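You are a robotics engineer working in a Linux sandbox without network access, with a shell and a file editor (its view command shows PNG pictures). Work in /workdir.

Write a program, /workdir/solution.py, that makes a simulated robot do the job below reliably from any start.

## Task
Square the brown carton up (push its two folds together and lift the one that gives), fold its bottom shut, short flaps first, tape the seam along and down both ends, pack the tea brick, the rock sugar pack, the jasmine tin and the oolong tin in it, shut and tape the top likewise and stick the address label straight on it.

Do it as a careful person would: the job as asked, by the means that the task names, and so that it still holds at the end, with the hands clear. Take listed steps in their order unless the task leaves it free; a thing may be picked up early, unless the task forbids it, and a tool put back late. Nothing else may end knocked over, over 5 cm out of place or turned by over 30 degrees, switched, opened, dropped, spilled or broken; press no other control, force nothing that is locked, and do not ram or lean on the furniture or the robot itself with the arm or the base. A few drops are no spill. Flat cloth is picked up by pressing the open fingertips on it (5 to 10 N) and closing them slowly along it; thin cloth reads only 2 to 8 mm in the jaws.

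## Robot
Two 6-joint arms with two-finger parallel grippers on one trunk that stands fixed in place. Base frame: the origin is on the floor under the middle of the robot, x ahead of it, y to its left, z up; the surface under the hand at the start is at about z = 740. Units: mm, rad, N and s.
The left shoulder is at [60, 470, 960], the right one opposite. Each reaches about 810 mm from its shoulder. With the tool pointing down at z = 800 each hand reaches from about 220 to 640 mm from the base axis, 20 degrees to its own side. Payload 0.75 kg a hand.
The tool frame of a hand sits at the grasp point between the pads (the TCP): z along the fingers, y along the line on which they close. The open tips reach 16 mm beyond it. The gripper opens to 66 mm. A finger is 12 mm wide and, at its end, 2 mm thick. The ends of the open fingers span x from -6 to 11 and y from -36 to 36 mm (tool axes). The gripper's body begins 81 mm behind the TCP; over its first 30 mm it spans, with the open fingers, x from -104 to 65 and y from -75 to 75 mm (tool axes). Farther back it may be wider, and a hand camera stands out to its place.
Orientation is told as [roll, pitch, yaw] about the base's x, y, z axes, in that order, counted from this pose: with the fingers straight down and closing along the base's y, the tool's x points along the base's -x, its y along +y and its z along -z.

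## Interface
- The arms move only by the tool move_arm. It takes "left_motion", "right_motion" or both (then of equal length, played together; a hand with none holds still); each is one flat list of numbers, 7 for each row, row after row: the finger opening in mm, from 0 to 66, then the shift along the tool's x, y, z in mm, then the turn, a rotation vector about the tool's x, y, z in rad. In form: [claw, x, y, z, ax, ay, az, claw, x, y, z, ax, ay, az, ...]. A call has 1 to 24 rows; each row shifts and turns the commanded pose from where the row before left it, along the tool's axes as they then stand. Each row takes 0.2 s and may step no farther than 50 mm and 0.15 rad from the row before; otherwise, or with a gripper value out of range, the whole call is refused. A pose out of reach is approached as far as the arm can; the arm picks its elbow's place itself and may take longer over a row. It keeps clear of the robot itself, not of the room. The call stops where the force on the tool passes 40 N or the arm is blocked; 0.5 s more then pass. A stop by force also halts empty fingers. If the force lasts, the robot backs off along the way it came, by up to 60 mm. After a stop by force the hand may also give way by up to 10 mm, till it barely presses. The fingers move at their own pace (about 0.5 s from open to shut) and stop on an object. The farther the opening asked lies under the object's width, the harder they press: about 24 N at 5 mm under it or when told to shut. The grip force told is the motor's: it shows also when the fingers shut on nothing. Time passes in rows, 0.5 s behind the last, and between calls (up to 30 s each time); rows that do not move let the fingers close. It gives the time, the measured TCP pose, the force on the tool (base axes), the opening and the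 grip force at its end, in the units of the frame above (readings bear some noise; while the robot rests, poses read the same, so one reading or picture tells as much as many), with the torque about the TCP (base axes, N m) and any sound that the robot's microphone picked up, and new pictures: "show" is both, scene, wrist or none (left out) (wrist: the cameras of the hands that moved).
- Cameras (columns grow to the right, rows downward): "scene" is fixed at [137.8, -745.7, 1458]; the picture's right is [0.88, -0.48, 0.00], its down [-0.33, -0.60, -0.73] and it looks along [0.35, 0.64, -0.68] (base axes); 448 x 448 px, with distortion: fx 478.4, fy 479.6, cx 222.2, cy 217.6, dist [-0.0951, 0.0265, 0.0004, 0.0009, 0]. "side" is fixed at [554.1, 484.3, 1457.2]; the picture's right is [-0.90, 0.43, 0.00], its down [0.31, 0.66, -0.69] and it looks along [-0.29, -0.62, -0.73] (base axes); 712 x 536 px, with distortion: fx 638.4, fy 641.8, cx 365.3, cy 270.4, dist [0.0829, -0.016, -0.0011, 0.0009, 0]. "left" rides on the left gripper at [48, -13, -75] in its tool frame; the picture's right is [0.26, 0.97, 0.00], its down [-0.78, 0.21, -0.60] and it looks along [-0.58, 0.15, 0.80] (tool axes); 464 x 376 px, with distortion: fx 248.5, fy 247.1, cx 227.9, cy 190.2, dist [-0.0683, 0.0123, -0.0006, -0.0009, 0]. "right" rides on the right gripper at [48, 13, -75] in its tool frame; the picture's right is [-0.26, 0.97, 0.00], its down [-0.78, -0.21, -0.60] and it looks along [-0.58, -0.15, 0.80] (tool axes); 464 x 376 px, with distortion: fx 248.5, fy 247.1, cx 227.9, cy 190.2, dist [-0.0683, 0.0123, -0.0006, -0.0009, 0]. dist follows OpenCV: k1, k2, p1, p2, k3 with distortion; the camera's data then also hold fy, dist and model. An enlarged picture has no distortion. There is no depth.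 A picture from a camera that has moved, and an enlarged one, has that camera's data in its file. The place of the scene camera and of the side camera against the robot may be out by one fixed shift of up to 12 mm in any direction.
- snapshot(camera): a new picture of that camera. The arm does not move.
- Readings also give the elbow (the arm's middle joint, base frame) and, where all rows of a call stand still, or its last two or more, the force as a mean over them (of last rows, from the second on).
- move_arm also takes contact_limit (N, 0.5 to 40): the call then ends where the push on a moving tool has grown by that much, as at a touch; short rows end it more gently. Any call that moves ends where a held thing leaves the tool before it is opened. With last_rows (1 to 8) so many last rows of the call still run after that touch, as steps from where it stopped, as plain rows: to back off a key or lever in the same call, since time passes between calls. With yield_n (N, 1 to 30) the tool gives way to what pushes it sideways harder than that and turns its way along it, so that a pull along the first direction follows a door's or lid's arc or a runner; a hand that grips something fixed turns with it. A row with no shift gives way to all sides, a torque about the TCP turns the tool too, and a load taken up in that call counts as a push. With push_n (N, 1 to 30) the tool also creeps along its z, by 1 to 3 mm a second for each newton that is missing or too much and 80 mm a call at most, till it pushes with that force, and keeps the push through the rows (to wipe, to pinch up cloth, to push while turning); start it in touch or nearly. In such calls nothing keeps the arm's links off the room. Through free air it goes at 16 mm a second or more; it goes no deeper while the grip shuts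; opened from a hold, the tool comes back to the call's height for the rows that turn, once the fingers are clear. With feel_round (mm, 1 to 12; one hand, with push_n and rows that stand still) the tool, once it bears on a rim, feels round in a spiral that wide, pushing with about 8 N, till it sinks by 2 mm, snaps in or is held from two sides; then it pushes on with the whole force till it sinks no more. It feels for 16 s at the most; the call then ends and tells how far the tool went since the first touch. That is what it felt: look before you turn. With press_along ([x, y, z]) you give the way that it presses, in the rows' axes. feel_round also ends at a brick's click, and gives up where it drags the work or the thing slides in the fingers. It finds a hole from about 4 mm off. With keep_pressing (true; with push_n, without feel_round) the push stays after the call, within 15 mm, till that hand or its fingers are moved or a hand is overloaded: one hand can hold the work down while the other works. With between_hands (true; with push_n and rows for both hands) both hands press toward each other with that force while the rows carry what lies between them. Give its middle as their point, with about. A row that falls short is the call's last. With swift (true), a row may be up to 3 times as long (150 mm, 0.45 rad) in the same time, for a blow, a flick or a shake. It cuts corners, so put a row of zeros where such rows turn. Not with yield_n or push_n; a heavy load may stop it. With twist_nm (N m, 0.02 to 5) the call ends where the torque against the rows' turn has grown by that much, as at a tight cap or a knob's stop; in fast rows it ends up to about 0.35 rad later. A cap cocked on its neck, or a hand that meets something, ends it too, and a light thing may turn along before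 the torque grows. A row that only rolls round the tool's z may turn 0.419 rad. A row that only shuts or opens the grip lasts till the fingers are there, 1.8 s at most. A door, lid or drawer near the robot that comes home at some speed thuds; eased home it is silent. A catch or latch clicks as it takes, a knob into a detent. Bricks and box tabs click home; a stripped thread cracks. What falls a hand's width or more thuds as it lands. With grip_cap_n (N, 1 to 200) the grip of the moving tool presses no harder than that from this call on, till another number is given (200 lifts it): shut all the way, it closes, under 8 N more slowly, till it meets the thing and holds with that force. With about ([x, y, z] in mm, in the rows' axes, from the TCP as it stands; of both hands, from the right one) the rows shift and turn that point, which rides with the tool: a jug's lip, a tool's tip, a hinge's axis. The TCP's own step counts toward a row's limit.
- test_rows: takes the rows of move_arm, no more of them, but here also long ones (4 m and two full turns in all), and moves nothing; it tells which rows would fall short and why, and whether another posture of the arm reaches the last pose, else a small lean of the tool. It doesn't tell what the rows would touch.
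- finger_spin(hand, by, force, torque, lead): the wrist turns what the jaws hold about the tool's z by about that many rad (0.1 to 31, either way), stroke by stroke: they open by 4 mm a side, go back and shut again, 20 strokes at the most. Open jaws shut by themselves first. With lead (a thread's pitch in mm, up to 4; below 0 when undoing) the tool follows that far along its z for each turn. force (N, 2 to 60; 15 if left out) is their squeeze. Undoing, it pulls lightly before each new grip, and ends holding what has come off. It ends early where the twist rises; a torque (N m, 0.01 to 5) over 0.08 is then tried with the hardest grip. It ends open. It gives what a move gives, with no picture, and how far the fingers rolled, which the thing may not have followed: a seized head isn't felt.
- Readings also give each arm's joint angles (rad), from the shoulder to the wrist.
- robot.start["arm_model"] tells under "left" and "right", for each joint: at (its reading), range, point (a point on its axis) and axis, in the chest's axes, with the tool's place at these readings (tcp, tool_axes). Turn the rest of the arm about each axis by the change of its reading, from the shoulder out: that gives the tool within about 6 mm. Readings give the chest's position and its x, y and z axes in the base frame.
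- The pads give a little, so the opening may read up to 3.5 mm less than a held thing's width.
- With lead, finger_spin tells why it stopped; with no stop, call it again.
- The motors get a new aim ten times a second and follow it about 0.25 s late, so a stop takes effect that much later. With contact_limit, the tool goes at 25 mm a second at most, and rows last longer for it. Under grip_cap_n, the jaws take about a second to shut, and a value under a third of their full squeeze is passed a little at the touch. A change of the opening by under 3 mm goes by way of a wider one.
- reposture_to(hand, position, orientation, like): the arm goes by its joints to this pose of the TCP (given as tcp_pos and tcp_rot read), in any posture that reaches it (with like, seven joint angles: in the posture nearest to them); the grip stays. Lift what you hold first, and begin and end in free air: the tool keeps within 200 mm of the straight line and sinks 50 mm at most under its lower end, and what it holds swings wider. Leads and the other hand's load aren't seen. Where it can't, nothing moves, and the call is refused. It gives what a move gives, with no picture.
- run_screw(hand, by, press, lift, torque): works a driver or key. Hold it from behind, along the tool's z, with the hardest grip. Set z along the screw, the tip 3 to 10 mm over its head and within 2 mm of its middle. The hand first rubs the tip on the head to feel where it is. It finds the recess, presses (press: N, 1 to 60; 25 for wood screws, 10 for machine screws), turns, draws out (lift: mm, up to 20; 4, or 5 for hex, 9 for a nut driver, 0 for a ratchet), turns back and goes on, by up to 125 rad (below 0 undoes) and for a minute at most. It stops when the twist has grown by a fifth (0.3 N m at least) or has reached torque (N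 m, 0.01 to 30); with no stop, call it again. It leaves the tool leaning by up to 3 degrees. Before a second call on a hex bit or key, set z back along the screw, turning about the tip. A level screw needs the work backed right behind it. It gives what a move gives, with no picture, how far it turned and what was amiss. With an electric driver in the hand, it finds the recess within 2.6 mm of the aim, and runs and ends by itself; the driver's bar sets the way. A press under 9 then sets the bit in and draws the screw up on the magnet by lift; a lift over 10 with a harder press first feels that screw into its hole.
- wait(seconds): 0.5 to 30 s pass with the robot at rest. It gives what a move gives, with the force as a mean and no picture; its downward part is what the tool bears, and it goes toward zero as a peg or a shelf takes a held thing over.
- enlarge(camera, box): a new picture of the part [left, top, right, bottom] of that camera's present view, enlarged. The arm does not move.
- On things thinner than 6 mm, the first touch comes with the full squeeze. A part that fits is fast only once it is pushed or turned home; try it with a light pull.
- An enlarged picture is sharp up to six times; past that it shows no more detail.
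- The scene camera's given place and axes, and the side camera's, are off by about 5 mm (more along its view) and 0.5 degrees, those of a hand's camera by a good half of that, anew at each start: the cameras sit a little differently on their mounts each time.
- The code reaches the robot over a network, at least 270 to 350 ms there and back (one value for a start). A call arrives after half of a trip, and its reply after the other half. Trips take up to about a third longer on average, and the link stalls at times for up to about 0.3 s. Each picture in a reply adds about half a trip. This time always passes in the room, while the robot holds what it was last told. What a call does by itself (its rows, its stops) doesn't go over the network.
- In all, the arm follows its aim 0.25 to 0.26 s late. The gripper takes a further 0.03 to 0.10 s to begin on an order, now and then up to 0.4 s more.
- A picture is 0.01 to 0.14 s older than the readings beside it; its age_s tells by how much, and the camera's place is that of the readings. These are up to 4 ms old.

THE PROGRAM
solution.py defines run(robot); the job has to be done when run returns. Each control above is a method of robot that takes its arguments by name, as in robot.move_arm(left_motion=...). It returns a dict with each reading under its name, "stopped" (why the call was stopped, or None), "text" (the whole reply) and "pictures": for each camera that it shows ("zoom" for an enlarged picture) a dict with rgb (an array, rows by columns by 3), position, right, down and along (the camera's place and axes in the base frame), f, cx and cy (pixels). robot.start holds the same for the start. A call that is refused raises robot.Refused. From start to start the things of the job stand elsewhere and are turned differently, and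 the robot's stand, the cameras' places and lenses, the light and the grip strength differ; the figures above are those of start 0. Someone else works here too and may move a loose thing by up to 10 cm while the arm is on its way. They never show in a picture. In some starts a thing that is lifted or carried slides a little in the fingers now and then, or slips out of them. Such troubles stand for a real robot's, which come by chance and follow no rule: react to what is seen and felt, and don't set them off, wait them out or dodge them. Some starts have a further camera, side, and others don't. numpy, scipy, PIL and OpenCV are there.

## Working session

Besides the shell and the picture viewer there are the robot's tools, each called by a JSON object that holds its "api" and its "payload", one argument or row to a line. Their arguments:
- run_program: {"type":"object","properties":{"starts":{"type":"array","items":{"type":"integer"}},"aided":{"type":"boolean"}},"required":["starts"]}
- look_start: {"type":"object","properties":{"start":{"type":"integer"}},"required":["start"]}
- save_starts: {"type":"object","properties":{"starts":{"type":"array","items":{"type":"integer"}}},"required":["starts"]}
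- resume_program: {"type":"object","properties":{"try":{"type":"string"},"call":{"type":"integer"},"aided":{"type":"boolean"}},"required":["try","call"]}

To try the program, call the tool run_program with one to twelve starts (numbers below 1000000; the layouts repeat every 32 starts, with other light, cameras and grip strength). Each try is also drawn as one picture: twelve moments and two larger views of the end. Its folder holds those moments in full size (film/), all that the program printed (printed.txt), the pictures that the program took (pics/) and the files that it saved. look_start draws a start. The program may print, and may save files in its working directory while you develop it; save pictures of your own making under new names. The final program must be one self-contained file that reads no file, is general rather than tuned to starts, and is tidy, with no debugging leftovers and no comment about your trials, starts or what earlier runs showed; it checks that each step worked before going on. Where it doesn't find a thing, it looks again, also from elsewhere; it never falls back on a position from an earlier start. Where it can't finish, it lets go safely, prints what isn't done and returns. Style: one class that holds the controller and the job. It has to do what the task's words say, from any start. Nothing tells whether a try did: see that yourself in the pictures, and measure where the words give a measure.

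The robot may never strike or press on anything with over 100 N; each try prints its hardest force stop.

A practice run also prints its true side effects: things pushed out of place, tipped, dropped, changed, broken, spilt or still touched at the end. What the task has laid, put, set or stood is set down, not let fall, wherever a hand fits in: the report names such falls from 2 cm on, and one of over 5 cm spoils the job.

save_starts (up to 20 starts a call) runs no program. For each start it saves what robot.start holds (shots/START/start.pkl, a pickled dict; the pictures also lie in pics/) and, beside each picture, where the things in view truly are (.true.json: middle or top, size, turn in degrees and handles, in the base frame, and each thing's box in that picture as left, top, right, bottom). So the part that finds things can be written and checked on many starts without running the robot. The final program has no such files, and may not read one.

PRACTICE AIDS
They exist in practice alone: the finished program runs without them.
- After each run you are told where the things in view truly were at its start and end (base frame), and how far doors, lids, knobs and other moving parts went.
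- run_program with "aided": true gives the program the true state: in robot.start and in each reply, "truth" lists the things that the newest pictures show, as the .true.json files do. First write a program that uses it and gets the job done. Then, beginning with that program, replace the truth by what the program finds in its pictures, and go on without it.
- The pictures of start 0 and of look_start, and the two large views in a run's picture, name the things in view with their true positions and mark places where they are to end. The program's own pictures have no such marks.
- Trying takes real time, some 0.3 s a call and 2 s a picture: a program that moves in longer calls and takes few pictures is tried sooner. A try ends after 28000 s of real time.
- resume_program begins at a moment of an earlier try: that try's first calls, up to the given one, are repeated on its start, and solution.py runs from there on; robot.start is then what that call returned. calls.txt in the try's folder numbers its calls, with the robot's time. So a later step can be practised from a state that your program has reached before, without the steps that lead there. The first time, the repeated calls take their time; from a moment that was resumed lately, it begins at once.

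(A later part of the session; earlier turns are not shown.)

```bash
cd /workdir && ls src tmp | head -100 && cat build.sh && wc -l src/* && grep -n "def see_carton" -A75 src/*.py | head -160
```

```text
src:
a_base.py
b_vision.py
c_control.py
d_square.py
e_shut.py
f_tape.py
g_turn.py
h_pack.py
i_label.py
x_job.py
y_run.py
z_dev.py

tmp:
057_start6.pkl
058_start14.pkl
058_start16.pkl
a.py
a.txt
b.txt
board.py
c1.py
c2.py
c3.py
c4.py
cal1.py
cal2.py
cal3.py
cal4.py
clr.py
col.py
col2.py
core.py
d1.py
d10.py
d11.py
d12.py
d13.py
d14.py
d15.py
d16.py
d17.py
d18.py
d19.py
d2.py
d3.py
d4.py
d5.py
d6.py
d7.py
d8.py
d9.py
dry.py
e103.py
e104.py
err1.py
final_108.py
fing0.pkl
fing1.pkl
fing2.pkl
flt.sh
fr.py
fr2.py
fric.py
g1.py
g2.py
g3.py
g4.py
g5.py
g6.py
g7.py
k1.py
k2.py
k3.py
k4.py
lay.pkl
lay.py
lay0.png
lay1.png
lay2.pkl
load.log
m1.py
m2.py
m3.py
mklay.py
o.png
off.py
ov.py
p5.txt
p8.txt
p_4 0 0.txt
p_4 12 10.txt
p_7 -10 -8.txt
p_7 0 0.txt
pack.py
pack2.py
pack3.py
pack4.py
run.py
#!/bin/bash
# build.sh [tail.py] : with a tail builds the dev version
cd /workdir
if [ -n "$1" ]; then cat src/[a-x]_*.py src/z_dev.py "$1" > solution.py; echo "DEADLINE = $(( $(date +%s) + 60 * ${2:-50} ))" >> solution.py; else cat src/[a-y]_*.py | grep -v '# DEV$' > solution.py; fi
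python3 -c "import ast;ast.parse(open('solution.py').read())"
   259 src/a_base.py
   415 src/b_vision.py
   615 src/c_control.py
   210 src/d_square.py
    97 src/e_shut.py
   404 src/f_tape.py
    66 src/g_turn.py
   217 src/h_pack.py
   110 src/i_label.py
    29 src/x_job.py
     4 src/y_run.py
   183 src/z_dev.py
  2609 total
src/c_control.py:523:    def see_carton(self, hands=HANDS, states=()):
src/c_control.py-524-        """Finds the squared carton anew with the fixed cameras and those hands', if need be with a look from above.
src/c_control.py-525-
src/c_control.py-526-        Its flaps may be as last noted or in one of those states.
src/c_control.py-527-        """
src/c_control.py-528-        self.park(*hands)
src/c_control.py-529-        known, views = self.places['carton'], self.snap(*hands, *self.fixed)
src/c_control.py-530-        for wide in (False, True):
src/c_control.py-531-            if wide:
src/c_control.py-532-                views.append(self.look_at(hands[-1], placed(Z * 100, known), (380, 460)))
src/c_control.py-533-                self.park(*hands)
src/c_control.py-534-            places = places_near(known, *((210, 90, (25, 25, 19)) if wide else (120, 30, (17, 17, 7))))
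src/c_control.py-535-            fits = [own for flaps in (self.carton.flaps, *states) for own in self.fit_carton(views, flaps, places)]
src/c_control.py-536-            values, agreeing = max(fits, key=lambda result: result[1])
src/c_control.py-537-            self.seen = views, values, agreeing  # DEV
src/c_control.py-538-            self.cs()  # DEV
src/c_control.py-539-            if agreeing >= 0.4:
src/c_control.py-540-                return self.note_carton(values[:3], shear=values[3], flaps=np.clip(values[4:], -45, 90))
src/c_control.py-541-        raise Trouble('the carton does not look as it should')
src/c_control.py-542-
src/c_control.py-543-    def on_carton(self, point, axes, force=(0, 0, 0), tip=None, place=None):
src/c_control.py-544-        """A pose with its force, all given in the carton's axes."""
src/c_control.py-545-        place, shear = self.places['carton'] if place is None else place, self.carton.shear
src/c_control.py-546-        point = np.array([point[0] + point[1] * sin(shear), point[1] * cos(shear), point[2]])
src/c_control.py-547-        return *by_tip(placed(point, place), turn(Z, place[2]) @ axes, tip), turn(Z, place[2]) @ force
src/c_control.py-548-
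src/c_control.py-549-    def spot(self, name, views):
src/c_control.py-550-        """Notes where a thing is, if those pictures show it. One that has fallen may lie on any side."""
src/c_control.py-551-        region, expected = REGIONS.get(name, REGIONS['goods']), self.places.get(name)
src/c_control.py-552-        models = MODELS[name] if name in self.fallen else [self.models[name]]
src/c_control.py-553-        found = [(*find(views, model, self.spots(name, model, *region), self.boxes(name), expected), model)
src/c_control.py-554-                 for model in models]
src/c_control.py-555-        place, _, model = max(found, key=lambda result: result[1])
src/c_control.py-556-        self.spotted(name, views, found)  # DEV
src/c_control.py-557-        if place is not None:
src/c_control.py-558-            self.models[name] = model
src/c_control.py-559-            self.note_seen(name, place)
src/c_control.py-560-        return place is not None
src/c_control.py-561-
src/c_control.py-562-    def seek(self, name, views):
src/c_control.py-563-        """Finds a thing on the table, in the pictures at hand or else in new ones from one place after another."""
src/c_control.py-564-        low, high = REGIONS.get(name, REGIONS['goods'])
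src/c_control.py-565-        for stand in grid((*low, TABLE), (*high, TABLE), (5, 7, 1))[[17, 12, 22, 15, 19, 8, 26, 11, 24]]:
src/c_control.py-566-            if self.spot(name, views):
src/c_control.py-567-                return
src/c_control.py-568-            self.fallen.add(name)
src/c_control.py-569-            hand = 'left' if stand[1] > -100 else 'right'
src/c_control.py-570-            with suppress(Trouble):
src/c_control.py-571-                self.park(OTHER[hand])
src/c_control.py-572-                views = views[-2:] + [self.look_at(hand, stand, (340, 420, 500))]
src/c_control.py-573-        raise Trouble(f'the {name} is not to be seen')
src/c_control.py-574-
src/c_control.py-575-    def see(self, name):
src/c_control.py-576-        """Looks at a thing from close by, and once more if it has been moved."""
src/c_control.py-577-        for _ in range(2):
src/c_control.py-578-            middle = placed(self.models[name].points.mean(0), self.places[name])
src/c_control.py-579-            hand = 'left' if middle[1] > -60 else 'right'
src/c_control.py-580-            self.park(OTHER[hand])
src/c_control.py-581-            self.seek(name, [*self.snap(*self.fixed), self.look_at(hand, middle)])
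src/c_control.py-582-            if np.linalg.norm(placed(self.models[name].points.mean(0), self.places[name]) - middle) < 50:
src/c_control.py-583-                break
src/c_control.py-584-        return self.places[name]
src/c_control.py-585-
src/c_control.py-586-    def see_again(self, name, views):
src/c_control.py-587-        """By how much a thing is off its noted place in pictures taken just before it is gripped."""
src/c_control.py-588-        model, place = self.models[name], self.places[name]
src/c_control.py-589-        spots = self.spots(name, model, place[:2] - 112, place[:2] + 112)
src/c_control.py-590-        seen = find(views, model, spots, self.boxes(name), place)
src/c_control.py-591-        self.spotted(name, views, [(*seen, model)])  # DEV
src/c_control.py-592-        if seen[0] is not None:
src/c_control.py-593-            self.note_seen(name, seen[0])
src/c_control.py-594-            change = np.r_[(seen[0] - place)[:2], 0 if model.round else wrap(seen[0][2] - place[2], 180)]
src/c_control.py-595-            if np.linalg.norm(change) < 14:
src/c_control.py-596-                return change
src/c_control.py-597-        raise Trouble(f'the {name} has been moved')
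src/c_control.py-598-
```

```bash
cd /workdir && cat tmp/v6.py
```

```text
from off import *
from PIL import Image
j=load(107,55,'10'); j.cs=lambda *a: print(j.seen[1],round(j.seen[2],2)); j.park=lambda *a:None
def v(n,c):
    p=f'runs/108_start91/pics/{n}_{c}.png'; d=json.load(open(p[:-4]+'.json')); d['rgb']=np.array(Image.open(p).convert('RGB')); w=make_view(d); w.warmth,w.masks=colour_masks(w.rgb,table_tint(w)); return w
j.snap=lambda *a:[v(806,'scene')]; j.look_at=lambda *a:v(807,'side')
t=time.process_time(); j.see_carton(states=[SPRUNG]); print(j.places['carton'],time.process_time()-t)
```

```bash
cd /workdir && sed -n 455,522p src/c_control.py && grep -n "see_carton" src/*.py && cat src/x_job.py
```

```text
                                     block((0, 0, 0), (540, -900, 0), (900, 900, 450))]}
        for hand in HANDS:
            self.reposture(hand)
        self.park()
        views = self.snap(*self.cameras)
        place = find_flat([view for view in views if view.camera in self.fixed])
        for hand in HANDS:
            candidates = self.viewpoints(hand, placed(np.zeros(3), place), (300, 380, 460), (10, 25, 40, 52), margin=40)
            for joints in spread_out(candidates, 9):
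                views.append(self.look_from(hand, joints))
            self.park(hand)
        for view in views:
            if view.camera in HANDS:
                sight(view, [placed(part, place) for part in flat_shape()])
        place, agreeing = self.adjust(views, place, (8, 4, 2.5))
        if np.sort(agreeing)[2] < 0.7:
            raise Trouble('the pictures of the carton do not agree')
        self.note_flat(place)
        return views

    # ------------------------------------------------------------------------------------------------- the things

    def note(self, name, place):
        self.places[name] = np.array(place, float)
        self.obstacles[name] = [block(place, *corners) for corners in self.models[name].boxes]

    def note_seen(self, name, place):
        """A thing belongs where it is first seen, or where someone else has put it since."""
        if name not in self.homes or name not in self.fallen and apart(place, self.places[name], 30, 180):
            self.homes[name] = place
        self.note(name, place)

    def spots(self, name, model, low, high, pitch=16):
        """Places between two corners of the table where a thing may stand, clear of the other things."""
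        points = grid((*low, TABLE + 10), (*high, TABLE + 10), (*((np.array(high) - low) // pitch + 1).astype(int), 1))
        for box in self.boxes(name):
            points = points[distance_to(box, points) > 8]
        return np.vstack([np.c_[points[:, :2], np.full(len(points), yaw)] for yaw in model.yaws])

    def note_flat(self, place):
        self.places['carton'] = place
        self.obstacles['carton'] = [block(place, (-190, -131, 0), (190, 131, 14))]

    def carton_parts(self, shear, flaps):
        """The squared carton's panels about its place. Its x points left, its y toward the robot."""
        parts = tube_shape(flaps, [90 * self.carton.sealed] * 4, shear)
        parts = [part @ turn(X, -90 * self.carton.lying).T for part in parts]
        return [part - Z * np.vstack(parts)[:, 2].min() for part in parts]

    def note_carton(self, place, **state):
        vars(self.carton).update(state)
        corners = np.vstack(self.carton_parts(self.carton.shear, self.carton.flaps))
        self.places['carton'] = np.array([*place[:2], wrap(place[2])])
        self.obstacles['carton'] = [block(place, corners.min(0), corners.max(0))]

    def fit_carton(self, views, flaps, places):
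        """Fits the carton, with its flaps at about those angles, where it was and at the likeliest of those places.

        Each fit gives the place, the shear and the flaps' angles, and the agreement.
        """
        def shape(values):
            return [placed(part, values) for part in self.carton_parts(values[3], values[4:])]

        shear, spread = self.carton.shear, (20, 20, 8, 5, 6, 6, 6, 6)
        points = np.vstack([part[::2] * 0.8 + part.mean(0) * 0.2 for part in self.carton_parts(shear, flaps)])
        return [fit(views, shape, np.r_[place, shear, flaps], spread, outside=('table', 'white', 'dark'))
                for place in (self.places['carton'], search(views, 'card', points, places)[0])]

src/c_control.py:523:    def see_carton(self, hands=HANDS, states=()):
src/d_square.py:149:            self.attempt(self.see_carton, tries=2)
src/d_square.py:174:        self.see_carton()
src/e_shut.py:95:        self.see_carton()
src/f_tape.py:351:        self.see_carton(states=[SPRUNG])
src/f_tape.py:382:            self.see_carton(('left',), [SPRUNG])
src/f_tape.py:389:        self.see_carton(('left',), [SPRUNG])
src/g_turn.py:41:        self.see_carton(states=[SPRUNG])
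src/g_turn.py:49:            self.see_carton()
src/g_turn.py:63:            self.attempt(self.see_carton, tries=2)
src/h_pack.py:160:        self.see_carton(('left',))
src/i_label.py:95:        self.see_carton()
src/i_label.py:108:            self.attempt(self.see_carton)

    # ------------------------------------------------------------------------------------------------------ the job

    def steps(self):
        def tried(step):
            return partial(self.attempt, step)

        return [('finding the things', tried(self.survey)), ('fetching the far goods', self.gather),
                ('squaring the carton up', self.square_up), ('standing it bottom up', tried(self.stand_up)),
                ('shutting the bottom', tried(self.shut)), ('taping the bottom', self.tape),
                ('tipping the carton over', tried(self.tip_over)), ('standing it upright', tried(self.stand_up)),
                ('packing the goods', self.pack), ('shutting the top', tried(self.shut)), ('taping the top', self.tape),
                ('sticking the label on', self.label), ('clearing the hands away', tried(self.park))]

    def let_go(self):
        """Takes the hands off the work, puts back what they hold and parks them."""
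        for step in [partial(self.back_off, hand) for hand in HANDS] + [self.free_hands, self.park]:
            with suppress(Exception):
                step()

    def do_job(self):
        steps = self.steps()
        for k, (_, step) in enumerate(steps):
            try:
                step()
            except Exception as trouble:
                print(f'Giving up, as {trouble}. Not done: {", ".join(name for name, _ in steps[k:])}.')
                return self.let_go()
        print('The carton is packed, taped and labelled.')
```

```bash
cd /workdir && cat src/f_tape.py
```

```text
    # ------------------------------------------------------------------------------------------------- the tape gun

    def gun_way(self, place, slant, skew, stand):
        """Places of the gun that stand it up on its nose, as the fingers can only hold it hanging, and bring it to
        the carton's near end. It begins slanted and skewed about the spot where it is gripped, as the wrist needs.
        """
        first, carton = turn(Z, place[2] + skew) @ turn(X, -slant), self.places['carton']
        nose, stand = by_tip(placed(GUN_GRIP, place), first, GUN_GRIP - GUN_NOSE)[0], np.array([*stand, TABLE])
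        ahead = bearing(stand - SHOULDER['right'])
        keys = np.array([(*nose, ahead + wrap(place[2] + skew - ahead), 0, slant), (*stand, ahead + 45, 32, 0),
                         (*stand, ahead + 95, 58, 0), (*stand, ahead + 135, 80, 0),
                         (*(stand + Z * 22), ahead + 135, 80, 0),
                         (*placed(np.array([-190, 0, 22]), carton), carton[2] + 90, 80, 0)])
        legs = [np.linspace(a, b, count, False) for a, b, count in zip(keys, keys[1:], (6, 4, 3, 1, 4))]
        return [by_tip(point, turn(Z, yaw) @ turn(Y, pitch) @ turn(X, -slant), GUN_NOSE)
                for *point, yaw, pitch, slant in np.vstack([*legs, keys[-1]])]

    def see_gun_in_hand(self):
        """Measures how the gun sits in the fingers, by its red handle and the rim of its hub."""
        if self.opening('right') < 12:
            raise Trouble('the tape gun is not in the hand')
        view, (position, axes) = self.snap('right')[0], self.pose('right')
        hub = drum(130, 26, 37, 52, 53)
        parts = [grid((-55, -10, 14), (71.5, 10, 42)), hub[hub[:, 0] < 120]]

        def seat(values):
            own = rotation(np.radians([0, *values[2:]])) @ ON_GUN
            return by_tip(np.array([values[0], 0, values[1]]), own, GUN_GRIP)

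        def shape(values):
            origin, own = seat(values)
            return [position + (origin + part @ own.T) @ axes.T for part in parts]

        guesses = [(0, 12, 0), (12, 10, 0), (0, 0, -14), (0, 0, 14)] + [(slid, 0, 0) for slid in range(0, 99, 14)]
        fits = [fit([view], shape, (*guess, 0), (10, 8, 10, 4), (9, 4, 2, 1.2), inside='pink', outside=('not pink',))
                for guess in guesses]
        values, agreeing = max(fits, key=lambda result: result[1])
        print(self.robot.calls, 'seat', values, round(agreeing, 2), self.opening('right'), self.reading['right_grasp_force'])  # DEV
        if agreeing > 0.6:
            self.hold('right', 'tape gun', *seat(values))

    def grip_gun(self, above, pose, flipped):
        """Comes down on the gun and shuts the fingers. A gun that lies flat shows well enough for a last look."""
        model, place = self.models['tape gun'], self.places['tape gun']
        self.travel('right', self.solve('right', *above, flipped)[0], model.gap, margin=30)
        self.settle('right')
        if model is GUN_FLAT:
            seen = place + self.see_again('tape gun', self.snap('right', *self.fixed))
            above, pose = (shifted(own, placed(model.grip, seen) - placed(model.grip, place)) for own in (above, pose))
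        self.go('right', backed(pose, 42), step=20)
        self.settle('right')
        self.go('right', pose, step=14)
        self.settle('right')
        if abs(self.grip('right', 0) - model.width) > 6:
            self.grip('right', model.gap)
            self.go('right', above)
            raise Trouble('the tape gun was missed')

    def way_home(self):
        """Poses that draw the fallen gun to its place, or a part of the way. One on edge is then laid over flat.

        Ways on which the gun would sweep into another thing come last.
        """
        model, place = self.models['tape gun'], self.places['tape gun']
        goals, overs, tilts = [self.homes['tape gun']], [0], (12, -12, 26, -26, 40, -38)
        if model.edgewise:
            (height, slope), overs = model.edgewise, (64, 52, 40)
            goals = [np.r_[placed(heading(90 - slope) * (29 + height), goal)[:2], goal[2] - slope]
                     for goal in [*goals, *GUN_CLEARINGS]]
        body = np.vstack([grid(low, high, (4, 2, 2)) for low, high in model.boxes]) - model.grip * (1, 1, 0)
        t = np.array([0, 0.01, 0.2, 0.4, 0.6, 0.8, 0.99, 1])

        def stops(share, turning, goal):
            begin, end = placed(model.grip, place)[:2], placed(model.grip, goal)[:2]
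            return np.c_[begin + np.outer(t * share, end - begin), place[2] + wrap(goal[2] - place[2]) * turning * t * t]

        def fit_to_try(careful, share, turning, goal):
            way = stops(share, turning, goal)
            gaps = self.free_around(swept(body, way), ('tape gun',))
            gets_on = turning == 1 or apart(way[0], way[-1], 50, 20)
            return gets_on and (gaps.min() > min(gaps[0], 10) - 4 or not careful)

        def plan(share, turning, goal, over, tilt, roll):
            way = [(placed(Z * (model.grip[2] + lift), stop), lean(stop[2], tilt, roll))
                   for stop, lift in zip(stops(share, turning, goal), 8 * (t % 1 > 0))]
            hinge, (point, axes) = placed(Y * -29, goal), way[-1]
            for angle in np.linspace(0, over * (turning == 1), 4)[1:]:
                tipped = turn(heading(goal[2]), angle)
                way.append((hinge + tipped @ (point - hinge), tipped @ axes))
            return [backed(way[0], 70), *way, backed(way[-1], 70), shifted(backed(way[-1], 70), Z * 70)]

        aside = [place + heading(way) * 170 for way in (-90, -70, -110, -50)]
        courses = (1, 1, goals), (1, 0.5, goals), (0.6, 0.6, goals), (0.6, 0, goals), (1, 0, aside), (0.3, 0.3, goals)
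        for careful, (share, turning, ends) in product((True, False), courses):
            ends = [goal for goal in ends if fit_to_try(careful, share, turning, goal)]
            with suppress(Trouble):
                return self.choose('right', partial(plan, share, turning), ends, overs, tilts, (180, 0), enough=8,
                                   least=-2, flipped=False, gap=model.gap, ignore=('tape gun',))
        raise Trouble('the tape gun is out of reach')

    def draw_gun_home(self):
        model, place, way = self.models['tape gun'], self.places['tape gun'], self.way_home()
        print('   fetch', place, model.edgewise, self.left_room[:2])  # DEV
        self.grip_gun(*way[:2], False)
        self.go('right', *((*pose, Z * 2) for pose in way[2:8]), (*way[8], Z * 0), *way[9:-2], step=14)
        self.grip('right', model.gap)
        self.go('right', *way[-2:], step=12)
        yaw = wrap(place[2] + bearing(way[8][1][:, 1]) - bearing(way[1][1][:, 1]))
        self.note('tape gun', np.r_[(way[8][0] - turn(Z, yaw) @ model.grip)[:2], yaw])

    def turn_gun_over(self):
        """Lifts the gun, which lies upside down, by its tail till it hangs, and lays it down on its other side."""
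        place = self.places['tape gun']
        tail, yaw = placed(GUN_UPSIDE_DOWN.grip, place), place[2] + 180

        def plan(goal, stand, tilt, roll):
            top = np.array([*stand, TABLE + 315])
            way = [(tail + (top - tail) * (t, t, up), lean(yaw, tilt * (1 - t), roll))
                   for t, up in ((0, 0), (0.04, 0.15), (0.25, 0.5), (0.6, 0.85), (1, 1))]
            way += [(top, lean(yaw + wrap(goal[2] - yaw) * t, 0, roll)) for t in (0.33, 0.67, 1)]
            way += [(placed(np.array([along, 0, up]), goal), lean(goal[2], tilt, roll))
                    for along, up, tilt in ((135, 315, 55), (35, 255, 40), (-45, 170, 22), (-70, 85, 8), (-70, 27, 0))]
            return [backed(way[0], 70), *way, backed(way[-1], 80)]

        try:
            way = self.choose('right', plan, [self.homes['tape gun'], *GUN_CLEARINGS], GUN_STANDS[::3],
                              (0, -15, 15, -30, 30, -45), (180, 0), enough=8, least=-2, flipped=False, gap=GUN_FLAT.gap,
                              ignore=('tape gun',))
        except Trouble:
            return self.draw_gun_home()
        print('   over', place, self.left_room[:2])  # DEV
        self.grip_gun(*way[:2], False)
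        self.go('right', *((*pose, Z * 3) for pose in way[2:-2]), (*way[-2], Z * 0), step=14)
        self.grip('right', GUN_FLAT.gap)
        self.go('right', way[-1], step=14)
        self.note('tape gun', np.r_[way[-2][0][:2], bearing(way[-6][1][:, 2])])

    def fetch_gun(self):
        """Sees to it that the gun lies flat in its place, and tells where."""
        for _ in range(6):
            place, model = self.see('tape gun'), self.models['tape gun']
            if model is GUN_FLAT and not apart(place, self.homes['tape gun'], 26, 11):
                self.fallen.discard('tape gun')
                return place
            self.fallen.add('tape gun')
            if model is GUN_UPSIDE_DOWN:
                self.turn_gun_over()
            else:
                self.draw_gun_home()
        raise Trouble('the tape gun cannot be brought back')

    def choose_gun_way(self, place, origin, axes):
        """Tool poses for the gun's way when it sits so in the fingers, after one above its place.

        If it sits too askew for the arm's reach, the way counts on the table to turn it straighter.
        """
        def plan(twist, *choices):
            way = [by_tip(point, own @ (twist @ axes).T, twist @ origin) for point, own in self.gun_way(place, *choices)]
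            return [backed(way[0], 75)] + way

        for share in (0, 0.5, 1):
            with suppress(Trouble):
                return self.choose('right', partial(plan, rotation(rotation_vector(ON_GUN @ axes.T) * share)),
                                   np.arange(0, 14, 0.7), (0, 6, 12), GUN_STANDS, enough=3, least=-6, flipped=True,
                                   gap=GUN_FLAT.gap, ignore=('tape gun', 'table'))
        raise Trouble('there is no room to swing the tape gun')

    def take_gun(self):
        """Picks up the tape gun and lets it hang from the right hand."""
        seat, right = by_tip(np.zeros(3), ON_GUN, GUN_GRIP), self.arms['right']
        way = self.choose_gun_way(self.fetch_gun(), *seat)
        print('   gun way', self.left_room[:2])  # DEV
        self.grip_gun(*way[:2], True)
        self.hold('right', 'tape gun', *seat)
        self.see_gun_in_hand()
        right.load.weight /= 2
        self.go('right', *way[2:-5], step=18)
        right.load.weight *= 2
        self.go('right', *way[-5:], step=18)

    def hang_gun(self):
        """Brings the hanging gun to beside the carton's near end, over the carton's top if that is in the way."""
        self.see_gun_in_hand()
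        if self.roller()[0] > -END - 30:
            here, over = self.aim('right'), self.rolling((-190, 70, 190, 0))
            way = [(np.maximum(here[0], (-np.inf, -np.inf, over[0][2])), here[1]), over[:2]]
            self.go('right', *((point, frame(heading(bearing(axes[:, 2])) + Z * 0.08, axes[:, 0]), Z * 0)
                               for point, axes in way), step=25)
            self.see_gun_in_hand()
        self.go('right', self.rolling((-190, 36 - self.top_height(), 186, 8)), step=25)

    def lay_gun_down(self):
        """Lays the gun down in its place, by the way that it was picked up."""
        place, right = self.homes['tape gun'], self.arms['right']
        if self.roller()[0] > -260:
            self.hang_gun()
        self.see_gun_in_hand()
        way = self.choose_gun_way(place, right.load.origin, right.load.axes)
        print('   gun way back', self.left_room[:2])  # DEV
        here = 1 + np.argmin([np.linalg.norm(pose[1] - self.aim('right')[1]) for pose in way[1:]])
        if here > len(way) - 6:
            self.go('right', *way[here:-6:-1], step=18)
            self.settle('right', within=3)
        right.load.weight = GUN_FLAT.weight / 2
        self.go('right', *way[min(here, len(way) - 6):0:-1], step=18)
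        right.load = EMPTY
        self.go('right', way[1])
        self.grip('right', GUN_FLAT.gap)
        self.go('right', way[0], step=20)
        self.note('tape gun', place)
        self.fallen.add('tape gun')

    def put_gun_back(self):
        if self.arms['right'].load.name:
            self.lay_gun_down()
        self.fetch_gun()

    # ------------------------------------------------------------------------------------------------------- taping

    def top_height(self):
        return self.middle_height() + HINGE_LONG + BOARD

    def press_flaps(self):
        """Holds both long flaps down with the open left fingers."""
        poses = [self.on_carton((70, 0, self.top_height() + up), self.from_left(), force)
                 for up, force in ((80, Z * 0), (45, Z * 0), (20, Z * -5), (0, Z * -13), (0, (-3, 0, -16)))]
        self.travel('left', poses[0][:2], 52)
        self.settle('left', within=3)
        self.go('left', *poses[1:], step=9)
        self.note_carton(self.places['carton'], flaps=SHUT)

    def press_far_flap(self):
        """Takes the left hand off the seam, to hold the carton down beside the gun's way."""
        def plan(along, swing, tilt):
            return [self.on_carton((along, -60, self.top_height() + up), lean(180 - swing, tilt, -90), Z * -down)
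                    for up, down in ((35, 0), (0, 17))]

        here = self.aim('left')
        self.go('left', (*shifted(here, Z * 12), Z * 0), backed(shifted(here, Z * 30), 60), step=15)
        with self.keeping_out((60, -36, 0), (320, 40, self.top_height() + 130)):
            way = self.choose('left', plan, (55, 70, 85, 97), (40, 33, 26), (60, 52, 68), enough=14, gap=0,
                              ignore=('carton', 'right'))
        print('   far flap', self.left_room[:2])  # DEV
        self.travel('left', way[0][:2], 0, margin=20)
        self.settle('left', within=3)
        self.go('left', way[1], step=9)

    def rolling(self, stop, force=(0, 0, 0)):
        """The pose that has the gun at a stop and exerts that force with its roller.

        A stop tells how far the roller is along the seam and above the top, the gun's angle, and how far it dips.
        """
        (along, up, angle, dip), load = stop, self.arms['right'].load
        return self.on_carton((along, self.lane, self.top_height() + up), turn(X, dip) @ gun_axes(angle) @ load.axes.T,
                              force, load.tip)

    def roller(self):
        """Where the roller is, in the carton's axes from the middle of its top."""
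        place = self.places['carton']
        return (self.tip('right') - placed(Z * self.top_height(), place)) @ turn(Z, place[2])

    def roll(self, *poses):
        """Runs the gun through those poses, and tells whether tape was heard to come off the roll."""
        first = len(self.sounds)
        self.go('right', *poses, step=8)
        self.gun_rep(first)  # DEV
        return 'rip' in ' '.join(self.sounds[first:])

    def lanes(self):
        """Tries the gun's lane, then one to either side of it; it stays on the one where the search is left off."""
        usual = self.lane
        for aside in (0, -10, 10):
            self.lane = usual + aside
            yield
        self.lane = usual

    def meet_wall(self, side, up, angle, dip=0.0):
        """Presses the roller on an end wall, harder each time, until the tape takes. Tells how far along that is."""
        for _ in self.lanes():
            along = END + ROLLER + 14
            self.roll(self.rolling((side * along, up, angle, dip)))
            self.settle('right')
            for push in (4, 5.5, 7.5, 9.5):
                heard = self.roll(self.rolling((side * along, up, angle, dip), X * -side * push))
                along = side * self.roller()[0]
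                if heard:
                    return side * along
                if along < END - 4:
                    break
        raise Trouble('the tape does not take on the wall')

    def stick(self, stops, inward, push):
        """Rolls tape on from stop to stop. A piece where none comes off the roll is rolled again, harder or aside."""
        lift = np.array([inward[0], inward[2], 0, 0]) * -12
        for begin, end in zip(stops, stops[1:]):
            if not self.roll(*(self.rolling(stop, inward * push) for stop in (begin, end))):
                for _ in self.lanes():
                    if self.roll(self.rolling(end + lift), self.rolling(begin + lift),
                                 *(self.rolling(stop, inward * (push + 2)) for stop in (begin, end))):
                        break
                else:
                    raise Trouble('the tape does not take')

    def tape_near_end(self):
        """Rolls the tape up the near wall and round its edge, where the roller is lifted over the flaps' ends."""
        at, low = self.rolling, 240 if self.carton.sealed else 252
        self.go('right', at((-END - 67, 30, 205, 0)), at((-END - 52, -40, low, 0)), step=20)
        wall = self.meet_wall(-1, -50, low)
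        self.stick(np.array([(wall, -50, low, 0), (wall, -10, 254, 0)]), X, 6.5)
        self.roll(*map(at, [(wall - 3, -8, 248, 0), (wall - 2, 12, 222, 0), (6 - END, ROLLER + 5, 197, 0)]))
        self.roll(at((10 - END, ROLLER, 192, 0), (1, 0, -7)))
        self.roll(at((12 - END, ROLLER + 5, 190, 0)), at((25 - END, ROLLER + 4, 187, 0)))

    def tape_far_end(self):
        """Rolls the tape round the far edge and down the wall, and draws the gun away, which cuts the tape."""
        at, wall = self.rolling, END + ROLLER

        def plan(angle, dip):
            return [at((wall, -14, angle, dip / 4)), at((wall, -50, angle, dip)), at((wall + 18, -50, angle, dip))]

        options = list(product((86, 92, 98, 104), (0, 6, 12, 18)))
        room = self.room('right', [plan(*option) for option in options], ignore=('carton', 'left'))
        angle, dip = options[(np.minimum(room, 12) - np.dot(options, (0.15, 0.1))).argmax()]
        print('   far wall', angle, dip, room.max())  # DEV
        self.roll(at((wall + 3, 9, 150, 0), Z * -3), at((wall + 12, 0, 115, 0)))
        wall = self.meet_wall(1, -14, angle, dip / 4)
        self.stick(np.array([(wall, -14, angle, dip / 4), (wall, -43, angle, dip * 0.8)]), -X, 6.5)
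        whole = 'snap' not in ' '.join(self.sounds)
        self.roll(at((wall, -52, angle, dip), X * -6.5))
        self.roll(at((wall + 14, -48, angle + 4, dip)))
        away = (END + 42, -42, 130, dip / 2), (END + 85, -15, 148, 0), (END + 100, 60, 158, 0)
        self.go('right', *map(at, away), step=12)
        return whole

    def lay_tape(self):
        """Runs the gun up one end, along the seam and down the other end. Tells whether the tape stayed whole."""
        stops = np.linspace((26 - END, ROLLER, 186, 0), (END + 2, ROLLER, 168, 0), 7)
        self.sounds = []
        self.tape_near_end()
        self.stick(stops[:3], -Z, 7)
        self.press_far_flap()
        self.stick(stops[2:], -Z, 7)
        whole = self.tape_far_end()
        self.go('left', (*shifted(self.aim('left'), Z * 20), Z * 0), step=10)
        self.go('right', self.rolling((END + 60, 90, 175, 0)), step=25)
        return whole

    def bare_spots(self):
        """How many spots along the seam and down its two ends show no tape."""
        self.see_carton(states=[SPRUNG])
        place, top = self.places['carton'], self.top_height()
        views = self.snap(*self.cameras)
        for hand, side in (('right', -1), ('left', 1)):
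            views.append(self.look_at(hand, placed((side * END, 0, top - 15), place), (220, 290, 360), (40, 50, 60),
                                      azimuths=place[2] + 90 + side * 90 + np.arange(-45, 46, 15), margin=35))
            self.park(hand)
        spots = [((side * END, 0, top - down), X * side) for side in (-1, 1) for down in (10, 30)]
        spots += [((along, 0, top), Z) for along in range(-100, 101, 20)]
        points, normals = (np.array(values) for values in zip(*spots))
        taped = np.zeros(len(spots), bool)
        for view in views:
            across = placed(points[:, None] + Y * np.array([-10, 10, -45, 45])[:, None], place)
            warmth = sample(view.warmth, project(view, across))
            lane, beside = warmth[:, :2].mean(1), warmth[:, 2:].mean(1)
            sight_line = (view.pose[0] - across[:, 0]) @ turn(Z, place[2])
            facing = (sight_line * normals).sum(1) > 0.25 * np.linalg.norm(sight_line, axis=1)
            taped |= facing & (lane > 1.08) & (lane > beside + 0.22)
        print('   taped', taped.astype(int))  # DEV
        return (~taped).sum()

    def amiss_for_taping(self):
        """Whether the gun has turned in the fingers, or the carton has left its place."""
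        return self.arms['right'].load.axes[0, 0] < cos(14) or self.astray(1.3)

    def tape_once(self):
        """One strip from end to end. Tells whether it went on in one piece."""
        right = self.arms['right']
        self.park('left')
        if right.load.name:
            self.see_gun_in_hand()
            self.see_carton(('left',), [SPRUNG])
            if self.roller()[0] < -260 or self.amiss_for_taping():
                self.lay_gun_down()
        if not right.load.name:
            self.line_up()
            self.take_gun()
        self.hang_gun()
        self.see_carton(('left',), [SPRUNG])
        if self.amiss_for_taping():
            raise Trouble('the tape gun or the carton has shifted')
        self.press_flaps()
        return self.lay_tape()

    def tape(self):
        """Tapes the seam, and again where the sound or a look tells that tape is missing."""
        for _ in range(3):
            if not self.attempt(self.tape_once, tries=7):
                print('Once more, as the tape broke off.')
                self.attempt(self.tape_once, tries=5)
            self.attempt(self.put_gun_back, tries=6)
            if not self.attempt(self.bare_spots):
                return
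        raise Trouble('the tape does not hold everywhere')
```

```bash
cd /workdir && grep -n "def cs" -A14 src/z_dev.py; ls runs | tail -40; grep -h "carton" runs/107_start*/printed.txt | head -20
```

```text
59:    def cs(s, tag=''):
60-        T = s.robot.new; g = lambda n: np.array(T['brown carton' + n]['centre']) if 'brown carton' + n in T else None
61-        e = None
62-        for p, q, k in ((' left wall', ' right wall', 0), (' front wall', ' back wall', 0)):
63-            if g(p) is not None and g(q) is not None: e = ((g(p) + g(q)) / 2)[:2] - s.places['carton'][:2]
64-        print(s.robot.calls, tag, 'seen', s.seen[1], 'agree %.2f' % s.seen[2], 'true-seen', e); s.tr('   ')
65-
66-    def rep(s, tag='', *hands):
67-        print(s.robot.calls, tag, *[f"{h[0]} F{np.round(s.reading[h + '_force'])} lag{(s.pose(h)[0] - s.aim(h)[0]).round()} g{s.opening(h):.0f}" for h in hands or HANDS], [l[-12:] for l in s.reading['text'].split('\n') if 'heard' in l] or '')
68-
69-
70-def begin(robot, resume=None):
71-    if resume is None:
72-        return Dev(Proxy(robot))
73-    job = Dev.__new__(Dev); job.robot = Proxy(robot)
105_start22
105_start26
105_start3
105_start31
105_start5
105_start9
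106_start1
106_start2
106_start20
106_start22
106_start28
106_start3
106_start31
106_start5
106_start7
106_start9
107_start20
107_start36
107_start38
107_start40
107_start42
107_start43
107_start47
107_start49
107_start5
107_start51
107_start53
107_start55
108_start65
108_start67
108_start69
108_start71
108_start73
108_start86
108_start88
108_start89
108_start91
108_start92
108_start93
108_start94
```

```bash
cd /workdir && grep -h " agree " runs/10[567]_start*/printed.txt | grep seen | sed 's/.*agree \([0-9.]*\).*/\1/' | sort -n | uniq -c | tr '\n' ' '; echo; grep -H " agree 0\.[0-4]\| agree 0\.5[0-5]" runs/10[567]_start*/printed.txt | grep seen | cut -c1-220 | head -30
```

```text
(no output)
```

```bash
cd /workdir && ls runs/107_start36; grep -h "agree" runs/107_start36/printed.txt | head; head -30 runs/107_start36/printed.txt
```

```text
calls.txt
film
film.png
log.txt
pics
printed.txt
solution.py
st_0.pkl
st_1.pkl
st_10.pkl
st_11.pkl
st_12.pkl
st_2.pkl
st_3.pkl
st_4.pkl
st_5.pkl
st_6.pkl
st_7.pkl
st_8.pkl
st_9.pkl
428 Once more, as the arm stopped: stopped in row 4 (left hand): the held thing left the tool; the commanded pose is now the measured one.
done 686 calls, cpu 116
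```

```bash
cd /workdir && grep -h " agree " runs/10[567]_start*/log.txt | grep seen | sed 's/.*agree \([0-9.]*\).*/\1/' | sort -n | uniq -c | tr '\n' ' ' | tr -s ' '; echo; grep -H " agree 0\.[0-4]\| agree 0\.5[0-3]" runs/10[567]_start*/log.txt | grep seen | cut -c1-220 | head -30
```

```text
 1 0.41 1 0.43 3 0.44 2 0.46 1 0.49 1 0.50 1 0.51 2 0.52 3 0.54 6 0.55 8 0.56 3 0.57 7 0.58 10 0.59 8 0.60 14 0.61 12 0.62 8 0.63 21 0.64 13 0.65 26 0.66 27 0.67 26 0.68 19 0.69 30 0.70 25 0.71 15 0.72 32 0.73 23 0.74 17 0.75 17 0.76 17 0.77 12 0.78 9 0.79 4 0.80 11 0.81 3 0.82 3 0.83 1 0.85 
runs/107_start40/log.txt:98  seen [ 406.6 -186.4  110.3   -1.    -0.1    0.3    3.2    1.6] agree 0.51 true-seen [ 8. -4.]
runs/107_start43/log.txt:339  seen [ 399.1 -206.5  109.5    0.4    1.4   -1.3    1.4    0.4] agree 0.52 true-seen [ 3.1 -2.4]
runs/107_start49/log.txt:171  seen [ 394.6 -175.9  110.2    0.    87.8   87.7   52.3   52.7] agree 0.50 true-seen [-10.6   9.9]
runs/107_start49/log.txt:175  seen [ 394.6 -176.   110.2    0.    87.8   87.8   52.6   52.6] agree 0.49 true-seen [0.9 3.9]
runs/107_start49/log.txt:201  seen [ 394.5 -176.   110.1    0.3   87.8   88.4   53.3   52.6] agree 0.44 true-seen None
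runs/107_start49/log.txt:346  seen [ 404.3 -206.9  110.1   -0.2    0.9   -1.8    1.3    0.2] agree 0.41 true-seen [-0.1  2.5]
runs/107_start49/log.txt:400  seen [ 404.5 -207.2  110.3    0.3    1.6   -2.1    1.4    0.4] agree 0.44 true-seen [0.7 1.9]
runs/107_start49/log.txt:431  seen [ 404.9 -207.   110.1    0.1    2.    -1.7    2.6    0.4] agree 0.43 true-seen [0.5 2.2]
runs/107_start49/log.txt:494  seen [ 404.8 -207.7  110.    -0.     1.3   -1.6    1.6    0.5] agree 0.46 true-seen [0.1 2. ]
runs/107_start49/log.txt:596  seen [ 402.7 -205.6  110.1   -0.4   90.7   89.1   51.5   54. ] agree 0.52 true-seen [0.2 3.6]
runs/107_start53/log.txt:331  seen [ 408.3 -207.5  110.4    0.2    0.6   -0.4    1.2   -0.6] agree 0.44 true-seen [-1.4  5.4]
runs/107_start53/log.txt:520  seen [ 408.4 -207.8  110.3   -0.2    0.3   -1.     2.    -0.3] agree 0.46 true-seen [-0.8  4.4]
```

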